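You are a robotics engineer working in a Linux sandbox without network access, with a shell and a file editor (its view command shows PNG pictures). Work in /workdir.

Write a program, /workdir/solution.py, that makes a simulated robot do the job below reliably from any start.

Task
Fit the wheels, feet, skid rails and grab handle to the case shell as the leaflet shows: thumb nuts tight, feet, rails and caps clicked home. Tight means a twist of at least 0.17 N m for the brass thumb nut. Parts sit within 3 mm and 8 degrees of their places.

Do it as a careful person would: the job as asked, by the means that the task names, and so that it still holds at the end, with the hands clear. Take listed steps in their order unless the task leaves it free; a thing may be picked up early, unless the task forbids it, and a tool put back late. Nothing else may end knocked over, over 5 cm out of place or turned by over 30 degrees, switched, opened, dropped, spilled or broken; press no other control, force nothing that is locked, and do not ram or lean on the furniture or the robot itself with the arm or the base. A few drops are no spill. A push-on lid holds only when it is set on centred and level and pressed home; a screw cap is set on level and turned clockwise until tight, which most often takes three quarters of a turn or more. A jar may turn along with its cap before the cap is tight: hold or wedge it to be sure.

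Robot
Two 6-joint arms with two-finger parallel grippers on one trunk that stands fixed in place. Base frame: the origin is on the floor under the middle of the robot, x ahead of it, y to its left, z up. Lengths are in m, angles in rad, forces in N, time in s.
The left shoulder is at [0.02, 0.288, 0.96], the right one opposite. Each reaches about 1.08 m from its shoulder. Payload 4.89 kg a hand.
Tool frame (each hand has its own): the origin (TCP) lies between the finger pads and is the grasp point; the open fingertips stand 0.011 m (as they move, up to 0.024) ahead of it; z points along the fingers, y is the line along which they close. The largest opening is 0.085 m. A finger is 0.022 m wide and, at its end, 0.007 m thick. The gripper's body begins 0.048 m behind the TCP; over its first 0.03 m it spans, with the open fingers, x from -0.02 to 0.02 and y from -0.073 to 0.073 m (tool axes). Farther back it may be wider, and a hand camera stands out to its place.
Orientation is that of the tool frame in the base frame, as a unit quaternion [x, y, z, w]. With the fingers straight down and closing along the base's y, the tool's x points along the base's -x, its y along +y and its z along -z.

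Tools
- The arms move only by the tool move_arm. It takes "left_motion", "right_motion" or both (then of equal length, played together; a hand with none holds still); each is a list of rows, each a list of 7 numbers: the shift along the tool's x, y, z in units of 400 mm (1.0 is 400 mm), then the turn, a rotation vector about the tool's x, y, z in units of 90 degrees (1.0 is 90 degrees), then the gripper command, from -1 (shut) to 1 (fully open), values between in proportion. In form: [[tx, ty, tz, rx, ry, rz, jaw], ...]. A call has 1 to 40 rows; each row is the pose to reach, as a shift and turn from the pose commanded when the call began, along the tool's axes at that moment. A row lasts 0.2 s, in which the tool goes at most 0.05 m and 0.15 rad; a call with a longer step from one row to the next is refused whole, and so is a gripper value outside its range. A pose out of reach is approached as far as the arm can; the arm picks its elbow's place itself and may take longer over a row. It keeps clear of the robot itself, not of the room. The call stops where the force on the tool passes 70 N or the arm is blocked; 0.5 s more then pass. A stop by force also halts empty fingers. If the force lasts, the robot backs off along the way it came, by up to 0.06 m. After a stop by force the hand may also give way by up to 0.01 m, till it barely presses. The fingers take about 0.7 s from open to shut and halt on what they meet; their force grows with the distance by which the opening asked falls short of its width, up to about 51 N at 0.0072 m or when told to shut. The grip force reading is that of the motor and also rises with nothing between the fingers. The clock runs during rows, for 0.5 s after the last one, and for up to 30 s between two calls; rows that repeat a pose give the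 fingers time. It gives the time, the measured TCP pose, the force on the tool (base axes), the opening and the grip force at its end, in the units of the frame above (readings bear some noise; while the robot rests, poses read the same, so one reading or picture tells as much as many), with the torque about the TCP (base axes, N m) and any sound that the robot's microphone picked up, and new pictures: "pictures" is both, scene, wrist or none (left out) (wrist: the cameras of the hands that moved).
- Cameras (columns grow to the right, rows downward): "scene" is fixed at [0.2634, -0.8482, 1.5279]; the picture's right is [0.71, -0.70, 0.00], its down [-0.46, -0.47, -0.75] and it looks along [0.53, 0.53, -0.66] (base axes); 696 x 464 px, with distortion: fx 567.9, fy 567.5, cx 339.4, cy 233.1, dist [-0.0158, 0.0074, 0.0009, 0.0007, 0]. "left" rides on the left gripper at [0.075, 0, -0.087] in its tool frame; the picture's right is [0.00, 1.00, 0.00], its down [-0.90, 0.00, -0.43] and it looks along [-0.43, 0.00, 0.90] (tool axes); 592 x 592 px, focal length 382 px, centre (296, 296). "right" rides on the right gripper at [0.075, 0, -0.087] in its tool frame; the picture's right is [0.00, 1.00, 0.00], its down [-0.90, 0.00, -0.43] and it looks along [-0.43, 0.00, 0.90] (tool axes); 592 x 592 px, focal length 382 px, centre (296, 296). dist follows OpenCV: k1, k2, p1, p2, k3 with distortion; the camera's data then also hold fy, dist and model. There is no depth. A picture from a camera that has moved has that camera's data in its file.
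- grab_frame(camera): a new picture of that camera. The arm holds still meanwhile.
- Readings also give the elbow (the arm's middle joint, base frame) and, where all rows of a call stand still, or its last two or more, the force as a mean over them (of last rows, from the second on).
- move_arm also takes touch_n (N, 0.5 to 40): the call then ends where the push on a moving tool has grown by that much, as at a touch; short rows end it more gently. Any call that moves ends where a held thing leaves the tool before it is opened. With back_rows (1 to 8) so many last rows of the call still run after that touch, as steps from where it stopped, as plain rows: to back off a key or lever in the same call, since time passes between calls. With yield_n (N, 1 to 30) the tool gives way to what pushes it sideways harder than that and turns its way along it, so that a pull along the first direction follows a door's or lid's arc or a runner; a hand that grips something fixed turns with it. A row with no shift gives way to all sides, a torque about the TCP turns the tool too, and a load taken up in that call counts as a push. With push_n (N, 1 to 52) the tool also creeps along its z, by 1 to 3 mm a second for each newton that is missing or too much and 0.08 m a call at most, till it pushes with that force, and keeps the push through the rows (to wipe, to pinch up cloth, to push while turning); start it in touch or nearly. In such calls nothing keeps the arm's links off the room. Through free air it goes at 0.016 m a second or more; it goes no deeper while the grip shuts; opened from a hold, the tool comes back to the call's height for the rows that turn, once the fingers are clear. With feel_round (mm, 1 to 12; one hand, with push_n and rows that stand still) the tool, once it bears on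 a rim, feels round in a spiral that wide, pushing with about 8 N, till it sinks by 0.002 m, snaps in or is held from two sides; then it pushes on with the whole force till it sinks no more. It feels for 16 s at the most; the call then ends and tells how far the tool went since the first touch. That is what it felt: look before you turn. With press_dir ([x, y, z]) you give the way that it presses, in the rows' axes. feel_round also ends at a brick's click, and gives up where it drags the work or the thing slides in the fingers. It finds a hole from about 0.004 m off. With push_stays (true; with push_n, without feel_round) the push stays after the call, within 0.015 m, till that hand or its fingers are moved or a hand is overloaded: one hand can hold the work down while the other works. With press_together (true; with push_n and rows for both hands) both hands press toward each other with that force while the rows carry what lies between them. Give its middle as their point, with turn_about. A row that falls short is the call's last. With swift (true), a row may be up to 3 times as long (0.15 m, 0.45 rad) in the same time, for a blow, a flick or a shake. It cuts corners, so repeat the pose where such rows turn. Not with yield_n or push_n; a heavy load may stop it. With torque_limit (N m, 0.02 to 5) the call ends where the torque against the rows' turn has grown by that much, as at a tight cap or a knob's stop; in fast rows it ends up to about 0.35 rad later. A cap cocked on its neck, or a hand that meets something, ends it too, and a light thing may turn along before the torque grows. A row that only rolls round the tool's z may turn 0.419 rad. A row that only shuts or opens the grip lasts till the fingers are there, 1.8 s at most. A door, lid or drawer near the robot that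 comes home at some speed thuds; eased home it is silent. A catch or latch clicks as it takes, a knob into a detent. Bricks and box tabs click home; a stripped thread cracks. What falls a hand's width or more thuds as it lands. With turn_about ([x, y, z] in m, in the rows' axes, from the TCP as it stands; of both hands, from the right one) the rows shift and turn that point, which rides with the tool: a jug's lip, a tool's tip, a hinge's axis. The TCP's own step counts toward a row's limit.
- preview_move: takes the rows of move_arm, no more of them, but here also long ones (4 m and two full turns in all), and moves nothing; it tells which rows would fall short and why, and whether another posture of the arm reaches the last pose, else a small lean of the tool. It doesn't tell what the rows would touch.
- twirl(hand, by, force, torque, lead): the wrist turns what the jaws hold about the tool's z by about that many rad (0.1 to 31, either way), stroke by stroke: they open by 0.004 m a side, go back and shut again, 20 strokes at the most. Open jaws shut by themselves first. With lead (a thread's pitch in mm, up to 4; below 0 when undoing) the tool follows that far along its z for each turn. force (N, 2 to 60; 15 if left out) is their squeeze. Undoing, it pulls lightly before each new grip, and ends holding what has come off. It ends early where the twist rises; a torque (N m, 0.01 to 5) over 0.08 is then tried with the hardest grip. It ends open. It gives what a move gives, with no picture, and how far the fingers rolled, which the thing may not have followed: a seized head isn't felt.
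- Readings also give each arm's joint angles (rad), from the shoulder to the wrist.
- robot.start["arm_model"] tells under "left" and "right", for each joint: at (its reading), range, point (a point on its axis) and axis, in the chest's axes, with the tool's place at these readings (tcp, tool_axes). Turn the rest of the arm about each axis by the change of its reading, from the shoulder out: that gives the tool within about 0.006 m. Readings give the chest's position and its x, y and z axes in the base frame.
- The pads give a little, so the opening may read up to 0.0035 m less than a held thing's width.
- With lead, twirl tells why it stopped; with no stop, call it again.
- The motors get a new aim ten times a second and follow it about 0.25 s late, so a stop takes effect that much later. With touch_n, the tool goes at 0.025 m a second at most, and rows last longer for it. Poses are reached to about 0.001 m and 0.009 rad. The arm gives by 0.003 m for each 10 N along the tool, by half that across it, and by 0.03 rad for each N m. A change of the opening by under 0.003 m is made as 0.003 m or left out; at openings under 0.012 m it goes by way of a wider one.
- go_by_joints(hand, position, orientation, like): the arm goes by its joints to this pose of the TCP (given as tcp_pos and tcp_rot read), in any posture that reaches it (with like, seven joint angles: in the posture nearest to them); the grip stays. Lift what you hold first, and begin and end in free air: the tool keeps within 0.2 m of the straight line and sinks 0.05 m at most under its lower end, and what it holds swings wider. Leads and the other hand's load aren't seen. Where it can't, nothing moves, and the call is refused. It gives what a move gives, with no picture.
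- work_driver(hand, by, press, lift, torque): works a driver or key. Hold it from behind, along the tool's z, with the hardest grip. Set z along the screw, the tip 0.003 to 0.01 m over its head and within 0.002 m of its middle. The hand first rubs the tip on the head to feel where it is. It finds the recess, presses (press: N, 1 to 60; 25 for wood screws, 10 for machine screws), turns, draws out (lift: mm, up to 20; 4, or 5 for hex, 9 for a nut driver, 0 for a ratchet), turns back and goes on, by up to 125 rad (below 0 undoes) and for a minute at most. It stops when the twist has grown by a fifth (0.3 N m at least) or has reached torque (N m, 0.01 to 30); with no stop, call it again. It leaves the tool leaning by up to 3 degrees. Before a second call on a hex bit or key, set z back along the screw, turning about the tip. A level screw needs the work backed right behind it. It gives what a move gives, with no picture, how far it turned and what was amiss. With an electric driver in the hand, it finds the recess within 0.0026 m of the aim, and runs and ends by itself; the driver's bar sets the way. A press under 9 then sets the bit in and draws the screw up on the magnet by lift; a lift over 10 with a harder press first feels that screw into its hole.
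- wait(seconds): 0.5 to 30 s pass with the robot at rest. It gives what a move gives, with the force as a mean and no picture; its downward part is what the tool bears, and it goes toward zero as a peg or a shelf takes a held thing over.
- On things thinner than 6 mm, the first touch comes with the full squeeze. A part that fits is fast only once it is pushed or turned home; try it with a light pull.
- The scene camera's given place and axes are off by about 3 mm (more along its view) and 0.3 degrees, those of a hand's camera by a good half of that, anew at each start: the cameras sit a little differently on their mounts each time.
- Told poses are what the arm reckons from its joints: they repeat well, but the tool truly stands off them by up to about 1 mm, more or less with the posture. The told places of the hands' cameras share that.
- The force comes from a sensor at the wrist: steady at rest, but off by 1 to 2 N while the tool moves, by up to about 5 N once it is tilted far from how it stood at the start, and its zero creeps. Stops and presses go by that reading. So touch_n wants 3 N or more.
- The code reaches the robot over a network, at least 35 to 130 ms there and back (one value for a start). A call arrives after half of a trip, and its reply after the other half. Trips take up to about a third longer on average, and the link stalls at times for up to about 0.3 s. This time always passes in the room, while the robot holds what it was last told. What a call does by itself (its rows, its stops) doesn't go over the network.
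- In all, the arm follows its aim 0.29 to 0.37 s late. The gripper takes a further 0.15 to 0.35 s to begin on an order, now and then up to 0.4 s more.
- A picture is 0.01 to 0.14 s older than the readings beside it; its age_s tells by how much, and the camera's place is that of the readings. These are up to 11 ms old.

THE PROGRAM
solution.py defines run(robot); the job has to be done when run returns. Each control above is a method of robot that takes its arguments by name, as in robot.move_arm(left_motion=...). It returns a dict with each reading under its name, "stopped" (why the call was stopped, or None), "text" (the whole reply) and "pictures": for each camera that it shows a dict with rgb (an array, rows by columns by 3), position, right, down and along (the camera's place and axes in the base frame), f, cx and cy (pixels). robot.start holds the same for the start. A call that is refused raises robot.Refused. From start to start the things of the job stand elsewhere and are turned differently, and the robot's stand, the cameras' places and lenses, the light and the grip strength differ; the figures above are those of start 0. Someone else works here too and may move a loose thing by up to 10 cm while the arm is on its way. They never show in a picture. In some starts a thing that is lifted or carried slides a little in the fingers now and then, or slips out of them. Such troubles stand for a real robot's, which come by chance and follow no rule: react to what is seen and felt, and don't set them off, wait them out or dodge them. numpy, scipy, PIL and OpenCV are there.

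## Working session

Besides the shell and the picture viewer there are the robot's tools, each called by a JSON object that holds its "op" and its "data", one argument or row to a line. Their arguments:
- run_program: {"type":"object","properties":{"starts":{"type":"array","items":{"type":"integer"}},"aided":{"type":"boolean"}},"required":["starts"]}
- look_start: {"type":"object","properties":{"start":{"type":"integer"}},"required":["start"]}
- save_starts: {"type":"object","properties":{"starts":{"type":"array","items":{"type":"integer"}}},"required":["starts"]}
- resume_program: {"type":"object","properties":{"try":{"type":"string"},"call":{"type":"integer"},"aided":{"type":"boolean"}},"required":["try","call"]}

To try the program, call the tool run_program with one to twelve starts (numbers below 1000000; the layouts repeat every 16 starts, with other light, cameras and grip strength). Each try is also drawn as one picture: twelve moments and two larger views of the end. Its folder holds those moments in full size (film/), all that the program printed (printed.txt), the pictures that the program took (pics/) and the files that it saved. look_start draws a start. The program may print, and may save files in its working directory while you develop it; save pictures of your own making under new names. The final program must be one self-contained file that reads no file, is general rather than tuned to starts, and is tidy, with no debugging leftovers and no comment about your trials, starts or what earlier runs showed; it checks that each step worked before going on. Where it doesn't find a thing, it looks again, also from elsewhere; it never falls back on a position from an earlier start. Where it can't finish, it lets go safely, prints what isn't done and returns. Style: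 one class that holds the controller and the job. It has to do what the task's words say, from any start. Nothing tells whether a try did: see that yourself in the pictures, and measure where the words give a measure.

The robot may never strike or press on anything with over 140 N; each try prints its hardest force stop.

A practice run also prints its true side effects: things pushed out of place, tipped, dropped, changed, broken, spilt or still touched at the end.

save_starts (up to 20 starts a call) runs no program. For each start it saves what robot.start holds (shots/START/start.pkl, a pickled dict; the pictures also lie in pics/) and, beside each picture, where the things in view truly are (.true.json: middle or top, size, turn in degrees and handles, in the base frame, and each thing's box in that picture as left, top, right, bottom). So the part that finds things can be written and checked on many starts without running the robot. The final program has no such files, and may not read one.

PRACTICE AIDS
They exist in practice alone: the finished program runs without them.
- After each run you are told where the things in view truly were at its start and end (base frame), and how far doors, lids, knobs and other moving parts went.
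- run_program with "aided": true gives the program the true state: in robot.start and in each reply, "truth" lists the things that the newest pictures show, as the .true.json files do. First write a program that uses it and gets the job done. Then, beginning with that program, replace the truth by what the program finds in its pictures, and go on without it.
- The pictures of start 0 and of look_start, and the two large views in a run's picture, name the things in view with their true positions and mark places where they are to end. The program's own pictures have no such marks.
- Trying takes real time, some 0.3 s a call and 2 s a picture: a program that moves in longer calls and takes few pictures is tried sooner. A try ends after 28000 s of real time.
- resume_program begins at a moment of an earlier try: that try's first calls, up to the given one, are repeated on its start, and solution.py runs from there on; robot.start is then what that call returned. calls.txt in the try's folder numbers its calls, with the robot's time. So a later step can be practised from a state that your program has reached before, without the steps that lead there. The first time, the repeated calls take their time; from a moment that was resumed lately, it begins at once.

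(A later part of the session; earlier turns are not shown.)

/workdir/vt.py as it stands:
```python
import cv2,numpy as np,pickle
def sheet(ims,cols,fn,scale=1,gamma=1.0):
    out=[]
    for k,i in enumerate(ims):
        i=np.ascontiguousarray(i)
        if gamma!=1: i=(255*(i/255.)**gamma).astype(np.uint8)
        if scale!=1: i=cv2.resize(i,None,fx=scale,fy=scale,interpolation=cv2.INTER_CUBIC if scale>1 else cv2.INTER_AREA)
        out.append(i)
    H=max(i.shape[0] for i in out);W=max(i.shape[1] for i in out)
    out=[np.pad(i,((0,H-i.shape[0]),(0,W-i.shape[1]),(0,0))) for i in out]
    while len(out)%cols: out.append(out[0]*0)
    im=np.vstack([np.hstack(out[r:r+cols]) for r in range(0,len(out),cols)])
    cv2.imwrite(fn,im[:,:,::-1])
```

{"op": "run_program", "data": {
  "starts": [96,97,98,99,100,101,102,103,104,105,106,107]
}}

```text
start 96: the program ran to its end; ended at 1489 s after 538 calls; force stops 0; side effects: none; picture: runs/049_start96/film.png
truly, at the start (base frame, m): teal case shell middle [0.907, -0.183, 0.785], turned -93.0 degrees; black wheel housing middle [0.708, 0.015, 0.759], turned -161.0 degrees; orange case wheel middle [0.957, -0.427, 0.78], turned 172.0 degrees; grey axle keeper middle [0.959, 0.15, 0.759], turned -99.0 degrees; black wheel housing middle [0.716, 0.251, 0.759], turned 113.0 degrees; orange case wheel middle [0.945, -0.516, 0.78], turned 172.0 degrees; grey axle keeper middle [0.945, 0.062, 0.759], turned -99.0 degrees; black grab handle middle [0.667, -0.395, 0.757], turned -97.0 degrees; black case foot middle [0.75, -0.462, 0.754], turned -80.0 degrees; grey skid rail middle [0.99, 0.239, 0.748], turned 81.0 degrees; red handle cap middle [0.679, -0.255, 0.747], turned 143.0 degrees; black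 case foot middle [0.909, -0.697, 0.754], turned -151.0 degrees; grey skid rail middle [0.773, 0.353, 0.748], turned -128.0 degrees; red handle cap middle [0.815, -0.414, 0.747], turned 22.0 degrees; brass thumb nut middle [0.681, -0.161, 0.746], turned -82.0 degrees; brass thumb nut middle [0.861, -0.569, 0.746], turned -159.0 degrees
truly, at the end (base frame, m): teal case shell middle [0.751, -0.144, 0.785], turned -105.0 degrees; black wheel housing middle [0.743, -0.282, 0.799], turned 75.0 degrees; orange case wheel middle [0.814, -0.02, 0.814], turned 165.0 degrees; grey axle keeper middle [0.813, -0.021, 0.821], turned -105.0 degrees; black wheel housing middle [0.814, -0.021, 0.799], turned 75.0 degrees; orange case wheel middle [0.744, -0.281, 0.814], turned 165.0 degrees; grey axle keeper middle [0.743, -0.282, 0.821], turned -105.0 degrees; black grab handle middle [0.686, -0.126, 0.797], turned 75.0 degrees; black case foot middle [0.643, -0.254, 0.813], turned 90.0 degrees; grey skid rail middle [0.76, -0.221, 0.788], turned 75.0 degrees; red handle cap middle [0.672, -0.178, 0.794], turned -140.0 degrees; grey skid rail middle [0.797, -0.082, 0.788], turned -106.0 degrees; red handle cap middle [0.7, -0.074, 0.794], turned 112.0 degrees; brass thumb nut middle [0.793, -0.295, 0.83], turned 48.0 degrees; brass thumb nut middle [0.763, -0.007, 0.83], turned 37.0 degrees; brass thumb nut middle [0.693, -0.268, 0.83], turned 96.0 degrees
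All parts are fitted.

start 97: the program ran to its end; ended at 1561 s after 539 calls; force stops 0; side effects: none; picture: runs/049_start97/film.png
truly, at the start (base frame, m): teal case shell middle [0.827, -0.063, 0.785], turned 86.0 degrees; black wheel housing middle [0.799, 0.168, 0.759], turned 93.0 degrees; orange case wheel middle [0.968, -0.313, 0.78], turned 166.0 degrees; grey axle keeper middle [0.954, 0.268, 0.759], turned -90.0 degrees; black wheel housing middle [0.771, 0.267, 0.759], turned -98.0 degrees; orange case wheel middle [0.946, -0.401, 0.78], turned 166.0 degrees; grey axle keeper middle [0.954, 0.178, 0.759], turned -90.0 degrees; black grab handle middle [0.725, -0.356, 0.757], turned -82.0 degrees; black case foot middle [0.827, -0.287, 0.754], turned -162.0 degrees; grey skid rail middle [1.019, 0.386, 0.748], turned 72.0 degrees; red handle cap middle [0.961, -0.514, 0.747], turned -10.0 degrees; black case foot middle [0.844, -0.361, 0.754], turned 142.0 degrees; grey skid rail middle [0.844, 0.442, 0.748], turned 97.0 degrees; red handle cap middle [0.826, -0.42, 0.747], turned -164.0 degrees; brass thumb nut middle [1.096, -0.429, 0.746], turned 162.0 degrees; brass thumb nut middle [0.869, -0.445, 0.746], turned -91.0 degrees
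truly, at the end (base frame, m): teal case shell middle [0.779, -0.067, 0.785], turned 92.0 degrees; black wheel housing middle [0.757, -0.203, 0.799], turned -87.0 degrees; orange case wheel middle [0.745, 0.066, 0.814], turned -178.0 degrees; grey axle keeper middle [0.745, 0.066, 0.821], turned -87.0 degrees; black wheel housing middle [0.746, 0.066, 0.799], turned -87.0 degrees; orange case wheel middle [0.757, -0.203, 0.814], turned -177.0 degrees; grey axle keeper middle [0.756, -0.203, 0.821], turned -88.0 degrees; black grab handle middle [0.846, -0.064, 0.797], turned 92.0 degrees; black case foot middle [0.849, 0.071, 0.813], turned -98.0 degrees; grey skid rail middle [0.754, -0.14, 0.788], turned 93.0 degrees; red handle cap middle [0.849, -0.118, 0.794], turned 98.0 degrees; black case foot middle [0.86, -0.199, 0.813], turned -71.0 degrees; grey skid rail middle [0.748, 0.003, 0.788], turned 92.0 degrees; red handle cap middle [0.844, -0.011, 0.794], turned -55.0 degrees; brass thumb nut middle [0.797, 0.069, 0.83], turned 146.0 degrees; brass thumb nut middle [0.808, -0.201, 0.83], turned 87.0 degrees
All parts are fitted.

start 98: the program ran to its end; ended at 1766 s after 580 calls; force stops 0; side effects: none; picture: runs/049_start98/film.png
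truly, at the start (base frame, m): teal case shell middle [0.816, 0.004, 0.785], turned -9.0 degrees; black wheel housing middle [0.726, 0.239, 0.759], turned -105.0 degrees; orange case wheel middle [1.052, -0.233, 0.78], turned -179.0 degrees; grey axle keeper middle [0.911, 0.303, 0.759], turned -84.0 degrees; black wheel housing middle [0.907, 0.404, 0.759], turned 91.0 degrees; orange case wheel middle [1.054, -0.323, 0.78], turned -179.0 degrees; grey axle keeper middle [0.921, 0.213, 0.759], turned -84.0 degrees; black grab handle middle [0.725, -0.344, 0.757], turned 89.0 degrees; black case foot middle [0.828, -0.371, 0.754], turned 21.0 degrees; grey skid rail middle [0.681, 0.339, 0.748], turned 72.0 degrees; red handle cap middle [0.675, -0.162, 0.747], turned -101.0 degrees; black case foot middle [0.844, -0.225, 0.754], turned -137.0 degrees; grey skid rail middle [0.714, 0.469, 0.748], turned 64.0 degrees; red handle cap middle [0.918, -0.223, 0.747], turned -8.0 degrees; brass thumb nut middle [0.909, -0.495, 0.746], turned -101.0 degrees; brass thumb nut middle [0.953, -0.36, 0.746], turned 79.0 degrees
truly, at the end (base frame, m): teal case shell middle [0.717, 0.06, 0.785], turned -87.0 degrees; black wheel housing middle [0.752, -0.074, 0.799], turned -87.0 degrees; orange case wheel middle [0.739, 0.196, 0.814], turned -177.0 degrees; grey axle keeper middle [0.738, 0.196, 0.821], turned -87.0 degrees; black wheel housing middle [0.739, 0.196, 0.799], turned -88.0 degrees; orange case wheel middle [0.752, -0.074, 0.814], turned -177.0 degrees; grey axle keeper middle [0.751, -0.073, 0.821], turned -87.0 degrees; black grab handle middle [0.649, 0.057, 0.797], turned -88.0 degrees; black case foot middle [0.635, 0.191, 0.813], turned -112.0 degrees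; grey skid rail middle [0.742, 0.133, 0.788], turned 92.0 degrees; red handle cap middle [0.652, 0.003, 0.794], turned -144.0 degrees; black case foot middle [0.648, -0.078, 0.813], turned 93.0 degrees; grey skid rail middle [0.749, -0.011, 0.788], turned 93.0 degrees; red handle cap middle [0.647, 0.111, 0.794], turned 85.0 degrees; brass thumb nut middle [0.7, -0.076, 0.83], turned 91.0 degrees; brass thumb nut middle [0.791, 0.199, 0.83], turned 148.0 degrees
Setback: the thumb nut has moved
All parts are fitted.

start 99: the program ran to its end; ended at 1590 s after 536 calls; force stops 0; side effects: none; picture: runs/049_start99/film.png
truly, at the start (base frame, m): teal case shell middle [0.807, -0.113, 0.785], turned -87.0 degrees; black wheel housing middle [0.723, 0.142, 0.759], turned -86.0 degrees; orange case wheel middle [0.878, -0.349, 0.78], turned 178.0 degrees; grey axle keeper middle [0.894, 0.218, 0.759], turned -90.0 degrees; black wheel housing middle [0.713, 0.222, 0.759], turned -102.0 degrees; orange case wheel middle [0.875, -0.439, 0.78], turned 178.0 degrees; grey axle keeper middle [0.893, 0.128, 0.759], turned -90.0 degrees; black grab handle middle [0.753, -0.44, 0.757], turned 135.0 degrees; black case foot middle [0.976, -0.199, 0.754], turned -106.0 degrees; grey skid rail middle [0.95, 0.337, 0.748], turned -116.0 degrees; red handle cap middle [0.654, -0.314, 0.747], turned 74.0 degrees; black case foot middle [1.03, -0.54, 0.754], turned -53.0 degrees; grey skid rail middle [0.734, 0.349, 0.748], turned 33.0 degrees; red handle cap middle [0.754, -0.324, 0.747], turned -115.0 degrees; brass thumb nut middle [0.783, -0.565, 0.746], turned -18.0 degrees; brass thumb nut middle [0.719, -0.545, 0.746], turned -30.0 degrees
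truly, at the end (base frame, m): teal case shell middle [0.728, -0.11, 0.785], turned -97.0 degrees; black wheel housing middle [0.738, -0.247, 0.799], turned -97.0 degrees; orange case wheel middle [0.739, -0.248, 0.814], turned 174.0 degrees; grey axle keeper middle [0.773, 0.021, 0.821], turned -98.0 degrees; black wheel housing middle [0.773, 0.021, 0.799], turned -98.0 degrees; orange case wheel middle [0.773, 0.02, 0.814], turned 172.0 degrees; grey axle keeper middle [0.739, -0.248, 0.821], turned -97.0 degrees; black grab handle middle [0.66, -0.101, 0.797], turned -97.0 degrees; black case foot middle [0.67, 0.034, 0.813], turned 99.0 degrees; grey skid rail middle [0.746, -0.185, 0.788], turned -98.0 degrees; red handle cap middle [0.667, -0.048, 0.794], turned 113.0 degrees; black case foot middle [0.635, -0.234, 0.813], turned 106.0 degrees; grey skid rail middle [0.765, -0.042, 0.788], turned 83.0 degrees; red handle cap middle [0.653, -0.155, 0.794], turned -90.0 degrees; brass thumb nut middle [0.825, 0.014, 0.83], turned 166.0 degrees; brass thumb nut middle [0.79, -0.254, 0.83], turned 167.0 degrees
Setback: the thumb nut has tilted in the fingers
All parts are fitted.

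start 100: the program ran to its end; ended at 1659 s after 553 calls; force stops 0; side effects: none; picture: runs/049_start100/film.png
truly, at the start (base frame, m): teal case shell middle [0.85, -0.046, 0.785], turned -84.0 degrees; black wheel housing middle [0.674, -0.049, 0.759], turned 0.0 degrees; orange case wheel middle [0.943, -0.309, 0.78], turned -174.0 degrees; grey axle keeper middle [0.91, 0.285, 0.759], turned -90.0 degrees; black wheel housing middle [1.002, 0.37, 0.759], turned 86.0 degrees; orange case wheel middle [0.952, -0.398, 0.78], turned -174.0 degrees; grey axle keeper middle [0.91, 0.195, 0.759], turned -90.0 degrees; black grab handle middle [0.743, -0.544, 0.757], turned 58.0 degrees; black case foot middle [0.834, -0.479, 0.754], turned -115.0 degrees; grey skid rail middle [0.739, 0.312, 0.748], turned -69.0 degrees; red handle cap middle [1.002, -0.233, 0.747], turned -98.0 degrees; black case foot middle [1.04, -0.416, 0.754], turned 85.0 degrees; grey skid rail middle [0.776, 0.421, 0.748], turned -98.0 degrees; red handle cap middle [0.691, -0.353, 0.747], turned -83.0 degrees; brass thumb nut middle [0.703, -0.149, 0.746], turned -174.0 degrees; brass thumb nut middle [0.75, -0.406, 0.746], turned 106.0 degrees
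truly, at the end (base frame, m): teal case shell middle [0.726, -0.059, 0.785], turned -88.0 degrees; black wheel housing middle [0.748, 0.077, 0.799], turned 92.0 degrees; orange case wheel middle [0.76, -0.193, 0.814], turned -177.0 degrees; grey axle keeper middle [0.748, 0.077, 0.821], turned -88.0 degrees; black wheel housing middle [0.76, -0.192, 0.799], turned 93.0 degrees; orange case wheel middle [0.748, 0.077, 0.814], turned -178.0 degrees; grey axle keeper middle [0.759, -0.193, 0.821], turned -88.0 degrees; black grab handle middle [0.658, -0.062, 0.797], turned 92.0 degrees; black case foot middle [0.644, 0.073, 0.813], turned 107.0 degrees; grey skid rail middle [0.751, 0.014, 0.788], turned -88.0 degrees; red handle cap middle [0.66, -0.116, 0.794], turned -36.0 degrees; black case foot middle [0.656, -0.197, 0.813], turned 103.0 degrees; grey skid rail middle [0.757, -0.13, 0.788], turned -88.0 degrees; red handle cap middle [0.656, -0.008, 0.794], turned 10.0 degrees; brass thumb nut middle [0.8, 0.079, 0.83], turned 4.0 degrees; brass thumb nut middle [0.708, -0.195, 0.83], turned -80.0 degrees
Setback: the thumb nut has moved
All parts are fitted.

start 101: the program ran to its end; ended at 1686 s after 593 calls; force stops 0; side effects: none; picture: runs/049_start101/film.png
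truly, at the start (base frame, m): teal case shell middle [0.825, -0.05, 0.785], turned -90.0 degrees; black wheel housing middle [0.715, 0.219, 0.759], turned -133.0 degrees; orange case wheel middle [0.929, -0.302, 0.78], turned 163.0 degrees; grey axle keeper middle [0.926, 0.277, 0.759], turned -97.0 degrees; black wheel housing middle [0.711, 0.463, 0.759], turned -23.0 degrees; orange case wheel middle [0.902, -0.388, 0.78], turned 163.0 degrees; grey axle keeper middle [0.916, 0.188, 0.759], turned -97.0 degrees; black grab handle middle [0.85, -0.509, 0.757], turned -41.0 degrees; black case foot middle [0.694, -0.366, 0.754], turned 12.0 degrees; grey skid rail middle [0.759, 0.331, 0.748], turned -86.0 degrees; red handle cap middle [0.662, -0.258, 0.747], turned 106.0 degrees; black case foot middle [0.788, -0.357, 0.754], turned 77.0 degrees; grey skid rail middle [0.961, 0.395, 0.748], turned -65.0 degrees; red handle cap middle [0.735, -0.421, 0.747], turned -148.0 degrees; brass thumb nut middle [0.686, -0.094, 0.746], turned -44.0 degrees; brass thumb nut middle [1.034, -0.294, 0.746], turned 128.0 degrees
truly, at the end (base frame, m): teal case shell middle [0.729, -0.051, 0.785], turned -93.0 degrees; black wheel housing middle [0.764, 0.083, 0.799], turned -92.0 degrees; orange case wheel middle [0.764, 0.083, 0.814], turned 177.0 degrees; grey axle keeper middle [0.75, -0.187, 0.821], turned -92.0 degrees; black wheel housing middle [0.75, -0.187, 0.799], turned 88.0 degrees; orange case wheel middle [0.75, -0.187, 0.814], turned 178.0 degrees; grey axle keeper middle [0.763, 0.083, 0.821], turned -93.0 degrees; black grab handle middle [0.661, -0.047, 0.797], turned 87.0 degrees; black case foot middle [0.647, -0.182, 0.813], turned 74.0 degrees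; grey skid rail middle [0.753, -0.124, 0.788], turned -93.0 degrees; red handle cap middle [0.658, -0.101, 0.794], turned 148.0 degrees; black case foot middle [0.659, 0.088, 0.813], turned -97.0 degrees; grey skid rail middle [0.76, 0.02, 0.788], turned 87.0 degrees; red handle cap middle [0.663, 0.007, 0.794], turned -45.0 degrees; brass thumb nut middle [0.711, 0.085, 0.83], turned 127.0 degrees; brass thumb nut middle [0.815, 0.081, 0.83], turned -95.0 degrees
All parts are fitted.

start 102: the program ran to its end; ended at 1686 s after 576 calls; force stops 0; side effects: none; picture: runs/049_start102/film.png
truly, at the start (base frame, m): teal case shell middle [0.839, -0.051, 0.785], turned -84.0 degrees; black wheel housing middle [0.676, 0.11, 0.759], turned -6.0 degrees; orange case wheel middle [0.928, -0.3, 0.78], turned -179.0 degrees; grey axle keeper middle [0.915, 0.282, 0.759], turned -90.0 degrees; black wheel housing middle [0.844, 0.462, 0.759], turned 55.0 degrees; orange case wheel middle [0.93, -0.39, 0.78], turned -179.0 degrees; grey axle keeper middle [0.916, 0.192, 0.759], turned -90.0 degrees; black grab handle middle [0.686, -0.423, 0.757], turned 76.0 degrees; black case foot middle [0.83, -0.438, 0.754], turned -7.0 degrees; grey skid rail middle [0.698, 0.303, 0.748], turned -80.0 degrees; red handle cap middle [0.781, -0.547, 0.747], turned 23.0 degrees; black case foot middle [1.005, -0.304, 0.754], turned 84.0 degrees; grey skid rail middle [0.729, 0.244, 0.748], turned -101.0 degrees; red handle cap middle [0.802, -0.312, 0.747], turned -50.0 degrees; brass thumb nut middle [0.661, -0.222, 0.746], turned 176.0 degrees; brass thumb nut middle [0.746, -0.32, 0.746], turned 40.0 degrees
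truly, at the end (base frame, m): teal case shell middle [0.72, -0.066, 0.785], turned -86.0 degrees; black wheel housing middle [0.758, -0.198, 0.799], turned -86.0 degrees; orange case wheel middle [0.758, -0.198, 0.814], turned -176.0 degrees; grey axle keeper middle [0.739, 0.071, 0.821], turned -86.0 degrees; black wheel housing middle [0.739, 0.071, 0.799], turned 94.0 degrees; orange case wheel middle [0.739, 0.071, 0.814], turned -176.0 degrees; grey axle keeper middle [0.758, -0.198, 0.821], turned -86.0 degrees; black grab handle middle [0.653, -0.07, 0.797], turned 94.0 degrees; black case foot middle [0.654, -0.206, 0.813], turned 98.0 degrees; grey skid rail middle [0.753, -0.135, 0.788], turned -86.0 degrees; red handle cap middle [0.649, -0.017, 0.794], turned 131.0 degrees; black case foot middle [0.635, 0.064, 0.813], turned 123.0 degrees; grey skid rail middle [0.743, 0.008, 0.788], turned -86.0 degrees; red handle cap middle [0.656, -0.124, 0.794], turned 45.0 degrees; brass thumb nut middle [0.81, -0.194, 0.83], turned -16.0 degrees; brass thumb nut middle [0.687, 0.067, 0.83], turned -133.0 degrees
All parts are fitted.

start 103: the program ran to its end; ended at 1472 s after 525 calls; force stops 0; side effects: none; picture: runs/049_start103/film.png
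truly, at the start (base frame, m): teal case shell middle [0.797, -0.094, 0.785], turned 173.0 degrees; black wheel housing middle [0.701, 0.138, 0.759], turned 63.0 degrees; orange case wheel middle [0.933, -0.395, 0.78], turned -157.0 degrees; grey axle keeper middle [0.996, 0.219, 0.759], turned -106.0 degrees; black wheel housing middle [0.797, 0.254, 0.759], turned 122.0 degrees; orange case wheel middle [0.969, -0.478, 0.78], turned -157.0 degrees; grey axle keeper middle [0.971, 0.133, 0.759], turned -106.0 degrees; black grab handle middle [0.648, -0.332, 0.757], turned 103.0 degrees; black case foot middle [0.827, -0.453, 0.754], turned -3.0 degrees; grey skid rail middle [0.88, 0.438, 0.748], turned -142.0 degrees; red handle cap middle [0.984, -0.284, 0.747], turned 76.0 degrees; black case foot middle [0.866, -0.278, 0.754], turned 116.0 degrees; grey skid rail middle [0.68, 0.34, 0.748], turned -6.0 degrees; red handle cap middle [0.732, -0.478, 0.747], turned 82.0 degrees; brass thumb nut middle [1.024, -0.097, 0.746], turned 42.0 degrees; brass thumb nut middle [0.679, -0.493, 0.746], turned -139.0 degrees
truly, at the end (base frame, m): teal case shell middle [0.737, 0.009, 0.785], turned 95.0 degrees; black wheel housing middle [0.697, 0.14, 0.799], turned -84.0 degrees; orange case wheel middle [0.723, -0.128, 0.814], turned -175.0 degrees; grey axle keeper middle [0.722, -0.128, 0.821], turned -85.0 degrees; black wheel housing middle [0.722, -0.128, 0.799], turned 95.0 degrees; orange case wheel middle [0.697, 0.14, 0.814], turned 6.0 degrees; grey axle keeper middle [0.697, 0.14, 0.821], turned -85.0 degrees; black grab handle middle [0.805, 0.015, 0.797], turned -84.0 degrees; black case foot middle [0.8, 0.15, 0.813], turned -63.0 degrees; grey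 skid rail middle [0.703, 0.078, 0.788], turned -85.0 degrees; red handle cap middle [0.8, 0.069, 0.794], turned -36.0 degrees; black case foot middle [0.826, -0.119, 0.813], turned -70.0 degrees; grey skid rail middle [0.716, -0.066, 0.788], turned -85.0 degrees; red handle cap middle [0.81, -0.039, 0.794], turned -168.0 degrees; brass thumb nut middle [0.749, 0.145, 0.83], turned -112.0 degrees; brass thumb nut middle [0.67, -0.133, 0.83], turned 48.0 degrees
All parts are fitted.

start 104: the program ran to its end; ended at 1694 s after 571 calls; force stops 0; side effects: none; picture: runs/049_start104/film.png
truly, at the start (base frame, m): teal case shell middle [0.819, -0.041, 0.785], turned -90.0 degrees; black wheel housing middle [0.738, 0.194, 0.759], turned -65.0 degrees; orange case wheel middle [1.0, -0.31, 0.78], turned 177.0 degrees; grey axle keeper middle [0.92, 0.312, 0.759], turned -68.0 degrees; black wheel housing middle [0.673, -0.035, 0.759], turned 176.0 degrees; orange case wheel middle [0.996, -0.4, 0.78], turned 177.0 degrees; grey axle keeper middle [0.953, 0.229, 0.759], turned -68.0 degrees; black grab handle middle [0.681, -0.221, 0.757], turned -88.0 degrees; black case foot middle [0.984, -0.199, 0.754], turned 67.0 degrees; grey skid rail middle [0.759, 0.322, 0.748], turned 65.0 degrees; red handle cap middle [0.678, -0.483, 0.747], turned 127.0 degrees; black case foot middle [0.869, -0.568, 0.754], turned 169.0 degrees; grey skid rail middle [0.868, 0.417, 0.748], turned -82.0 degrees; red handle cap middle [0.73, -0.378, 0.747], turned 71.0 degrees; brass thumb nut middle [0.816, -0.439, 0.746], turned 67.0 degrees; brass thumb nut middle [0.839, -0.319, 0.746], turned 128.0 degrees
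truly, at the end (base frame, m): teal case shell middle [0.721, -0.057, 0.785], turned -92.0 degrees; black wheel housing middle [0.754, 0.077, 0.799], turned -92.0 degrees; orange case wheel middle [0.754, 0.077, 0.814], turned 178.0 degrees; grey axle keeper middle [0.753, 0.078, 0.821], turned -92.0 degrees; black wheel housing middle [0.746, -0.192, 0.799], turned 89.0 degrees; orange case wheel middle [0.746, -0.193, 0.814], turned 179.0 degrees; grey axle keeper middle [0.746, -0.192, 0.821], turned -92.0 degrees; black grab handle middle [0.653, -0.054, 0.797], turned 89.0 degrees; black case foot middle [0.649, 0.08, 0.813], turned -81.0 degrees; grey skid rail middle [0.747, -0.129, 0.788], turned 88.0 degrees; red handle cap middle [0.655, -0.001, 0.794], turned -129.0 degrees; black case foot middle [0.642, -0.189, 0.813], turned 100.0 degrees; grey skid rail middle [0.751, 0.015, 0.788], turned -92.0 degrees; red handle cap middle [0.652, -0.109, 0.794], turned 160.0 degrees; brass thumb nut middle [0.694, -0.191, 0.83], turned -110.0 degrees; brass thumb nut middle [0.797, -0.194, 0.83], turned -64.0 degrees
Setback: the handle has moved
All parts are fitted.

start 105: the program ran to its end; ended at 1886 s after 610 calls; force stops 0; side effects: none; picture: runs/049_start105/film.png
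truly, at the start (base frame, m): teal case shell middle [0.899, 0.003, 0.785], turned 90.0 degrees; black wheel housing middle [0.654, 0.118, 0.759], turned 9.0 degrees; orange case wheel middle [0.928, -0.239, 0.78], turned -171.0 degrees; grey axle keeper middle [0.939, 0.333, 0.759], turned -87.0 degrees; black wheel housing middle [0.714, 0.31, 0.759], turned 84.0 degrees; orange case wheel middle [0.942, -0.328, 0.78], turned -171.0 degrees; grey axle keeper middle [0.943, 0.243, 0.759], turned -87.0 degrees; black grab handle middle [0.793, -0.325, 0.757], turned 41.0 degrees; black case foot middle [0.625, -0.135, 0.754], turned 61.0 degrees; grey skid rail middle [0.736, 0.196, 0.748], turned 164.0 degrees; red handle cap middle [0.755, -0.508, 0.747], turned 137.0 degrees; black case foot middle [0.876, -0.446, 0.754], turned -152.0 degrees; grey skid rail middle [0.893, 0.493, 0.748], turned 147.0 degrees; red handle cap middle [1.028, -0.201, 0.747], turned 141.0 degrees; brass thumb nut middle [0.67, -0.035, 0.746], turned -84.0 degrees; brass thumb nut middle [0.737, -0.19, 0.746], turned -159.0 degrees
truly, at the end (base frame, m): teal case shell middle [0.789, -0.038, 0.785], turned 108.0 degrees; black wheel housing middle [0.804, -0.175, 0.799], turned -72.0 degrees; orange case wheel middle [0.722, 0.082, 0.814], turned -162.0 degrees; grey axle keeper middle [0.722, 0.082, 0.821], turned -72.0 degrees; black wheel housing middle [0.722, 0.082, 0.799], turned 108.0 degrees; orange case wheel middle [0.805, -0.175, 0.814], turned -162.0 degrees; grey axle keeper middle [0.804, -0.175, 0.821], turned -72.0 degrees; black grab handle middle [0.854, -0.018, 0.797], turned -73.0 degrees; black case foot middle [0.821, 0.114, 0.813], turned -85.0 degrees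; grey skid rail middle [0.741, 0.022, 0.788], turned 107.0 degrees; red handle cap middle [0.871, -0.069, 0.794], turned 78.0 degrees; black case foot middle [0.903, -0.143, 0.813], turned -88.0 degrees; grey skid rail middle [0.785, -0.115, 0.788], turned -72.0 degrees; red handle cap middle [0.838, 0.034, 0.794], turned -96.0 degrees; brass thumb nut middle [0.772, 0.098, 0.83], turned 75.0 degrees; brass thumb nut middle [0.672, 0.067, 0.83], turned 8.0 degrees
Setback: the handle has moved
All parts are fitted.

start 106: the program ran to its end; ended at 1547 s after 593 calls; force stops 0; side effects: none; picture: runs/049_start106/film.png
truly, at the start (base frame, m): teal case shell middle [0.866, -0.056, 0.785], turned 94.0 degrees; black wheel housing middle [0.758, 0.187, 0.759], turned -83.0 degrees; orange case wheel middle [0.937, -0.336, 0.78], turned -157.0 degrees; grey axle keeper middle [0.955, 0.313, 0.759], turned -93.0 degrees; black wheel housing middle [0.765, 0.265, 0.759], turned -88.0 degrees; orange case wheel middle [0.972, -0.419, 0.78], turned -157.0 degrees; grey axle keeper middle [0.95, 0.223, 0.759], turned -93.0 degrees; black grab handle middle [0.707, -0.31, 0.757], turned -167.0 degrees; black case foot middle [0.832, -0.332, 0.754], turned 122.0 degrees; grey skid rail middle [0.695, 0.314, 0.748], turned -92.0 degrees; red handle cap middle [0.924, -0.544, 0.747], turned -8.0 degrees; black case foot middle [1.014, -0.207, 0.754], turned -92.0 degrees; grey skid rail middle [0.75, 0.371, 0.748], turned -93.0 degrees; red handle cap middle [0.811, -0.546, 0.747], turned -92.0 degrees; brass thumb nut middle [0.684, -0.226, 0.746], turned 63.0 degrees; brass thumb nut middle [0.807, -0.491, 0.746], turned -3.0 degrees
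truly, at the end (base frame, m): teal case shell middle [0.731, 0.003, 0.785], turned 91.0 degrees; black wheel housing middle [0.707, -0.134, 0.799], turned 91.0 degrees; orange case wheel middle [0.708, -0.134, 0.814], turned -179.0 degrees; grey axle keeper middle [0.7, 0.137, 0.821], turned -89.0 degrees; black wheel housing middle [0.701, 0.136, 0.799], turned -89.0 degrees; orange case wheel middle [0.7, 0.137, 0.814], turned 2.0 degrees; grey axle keeper middle [0.707, -0.133, 0.821], turned -88.0 degrees; black grab handle middle [0.799, 0.005, 0.797], turned -88.0 degrees; black case foot middle [0.811, -0.13, 0.813], turned -61.0 degrees; grey skid rail middle [0.702, 0.074, 0.788], turned -89.0 degrees; red handle cap middle [0.801, -0.05, 0.794], turned 100.0 degrees; black case foot middle [0.804, 0.139, 0.813], turned -86.0 degrees; grey skid rail middle [0.705, -0.07, 0.788], turned -89.0 degrees; red handle cap middle [0.798, 0.058, 0.794], turned 15.0 degrees; brass thumb nut middle [0.752, 0.138, 0.83], turned 131.0 degrees; brass thumb nut middle [0.655, -0.134, 0.83], turned 180.0 degrees
All parts are fitted.

start 107: the program ran to its end; ended at 1474 s after 530 calls; force stops 0; side effects: none; picture: runs/049_start107/film.png
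truly, at the start (base frame, m): teal case shell middle [0.82, -0.16, 0.785], turned -90.0 degrees; black wheel housing middle [0.713, 0.368, 0.759], turned 32.0 degrees; orange case wheel middle [0.925, -0.435, 0.78], turned 178.0 degrees; grey axle keeper middle [0.899, 0.213, 0.759], turned -90.0 degrees; black wheel housing middle [0.745, 0.092, 0.759], turned -177.0 degrees; orange case wheel middle [0.922, -0.525, 0.78], turned 178.0 degrees; grey axle keeper middle [0.898, 0.123, 0.759], turned -90.0 degrees; black grab handle middle [0.719, -0.544, 0.757], turned 30.0 degrees; black case foot middle [0.986, -0.323, 0.754], turned -142.0 degrees; grey skid rail middle [0.725, 0.23, 0.748], turned 118.0 degrees; red handle cap middle [0.66, -0.183, 0.747], turned -161.0 degrees; black case foot middle [0.772, -0.666, 0.754], turned 142.0 degrees; grey skid rail middle [0.85, 0.348, 0.748], turned 87.0 degrees; red handle cap middle [0.655, -0.421, 0.747], turned 54.0 degrees; brass thumb nut middle [0.996, -0.438, 0.746], turned -49.0 degrees; brass thumb nut middle [0.911, -0.603, 0.746], turned 90.0 degrees
truly, at the end (base frame, m): teal case shell middle [0.724, -0.122, 0.785], turned -92.0 degrees; black wheel housing middle [0.758, 0.013, 0.799], turned -92.0 degrees; orange case wheel middle [0.747, -0.258, 0.814], turned 178.0 degrees; grey axle keeper middle [0.758, 0.013, 0.821], turned -92.0 degrees; black wheel housing middle [0.746, -0.258, 0.799], turned 88.0 degrees; orange case wheel middle [0.758, 0.013, 0.814], turned 178.0 degrees; grey axle keeper middle [0.747, -0.258, 0.821], turned -92.0 degrees; black grab handle middle [0.656, -0.12, 0.797], turned 88.0 degrees; black case foot middle [0.653, 0.016, 0.813], turned 104.0 degrees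; grey skid rail middle [0.749, -0.195, 0.788], turned -92.0 degrees; black case foot middle [0.643, -0.254, 0.813], turned -103.0 degrees; grey skid rail middle [0.755, -0.051, 0.788], turned 88.0 degrees; red handle cap middle [0.658, -0.065, 0.794], turned 155.0 degrees; brass thumb nut middle [0.705, 0.014, 0.83], turned -69.0 degrees; brass thumb nut middle [0.695, -0.256, 0.83], turned -94.0 degrees; brass thumb nut middle [0.809, 0.01, 0.83], turned -176.0 degrees
All parts are fitted.
```

```bash
cd /workdir && ls runs/049_start96/film; cat fs.py; ls runs/049_start96/pics | tail -6; cat > q.py <<'EOF'
import cv2,glob,os,numpy as np
for part,starts in (('a',range(96,102)),('b',range(102,108))):
    rows=[]
    for s in starts:
        fs=sorted(glob.glob(f'runs/049_start{s}/pics/*.png'),key=lambda f:int(os.path.basename(f).split('_')[0]))
        fs=[f for f in fs if 'scene' not in f][-2:]
        ims=[]
        for f in fs:
            im=cv2.imread(f)[:440]; im=(255*(im/255.)**0.75).astype(np.uint8); im=cv2.resize(im,None,fx=0.8,fy=0.8,interpolation=cv2.INTER_AREA)
            cv2.putText(im,f'{s} {os.path.basename(f)}',(4,20),0,0.6,(0,0,255),2); ims.append(im)
        rows.append(np.hstack(ims))
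    cv2.imwrite(f'v/{part}.png',np.vstack([np.hstack(rows[k:k+2]) for k in (0,2,4)]))
EOF
python q.py
```

```text
00_0s.png
01_51s.png
02_122s.png
03_179s.png
04_262s.png
05_382s.png
06_475s.png
07_659s.png
08_907s.png
09_1126s.png
10_1316s.png
11_1489s.png
"""fs.py run cols scale n n n...: a sheet of a final run's pictures by file number"""
import sys,glob,cv2,numpy as np
from vt import sheet
R,cols,scale=sys.argv[1],int(sys.argv[2]),float(sys.argv[3]); ims=[]
for n in sys.argv[4:]:
    for f in sorted(glob.glob(f'runs/{R}/pics/{int(n):03d}_*.png')):
        im=np.ascontiguousarray(cv2.imread(f)[:,:,::-1]); cv2.putText(im,f.split('/')[-1][:-4],(3,22),0,0.8,(255,0,0),2); ims.append(im)
sheet(ims,cols,'v/a.png',scale=scale,gamma=0.75)
580_right.json
580_right.png
590_right.json
590_right.png
591_right.json
591_right.png
```

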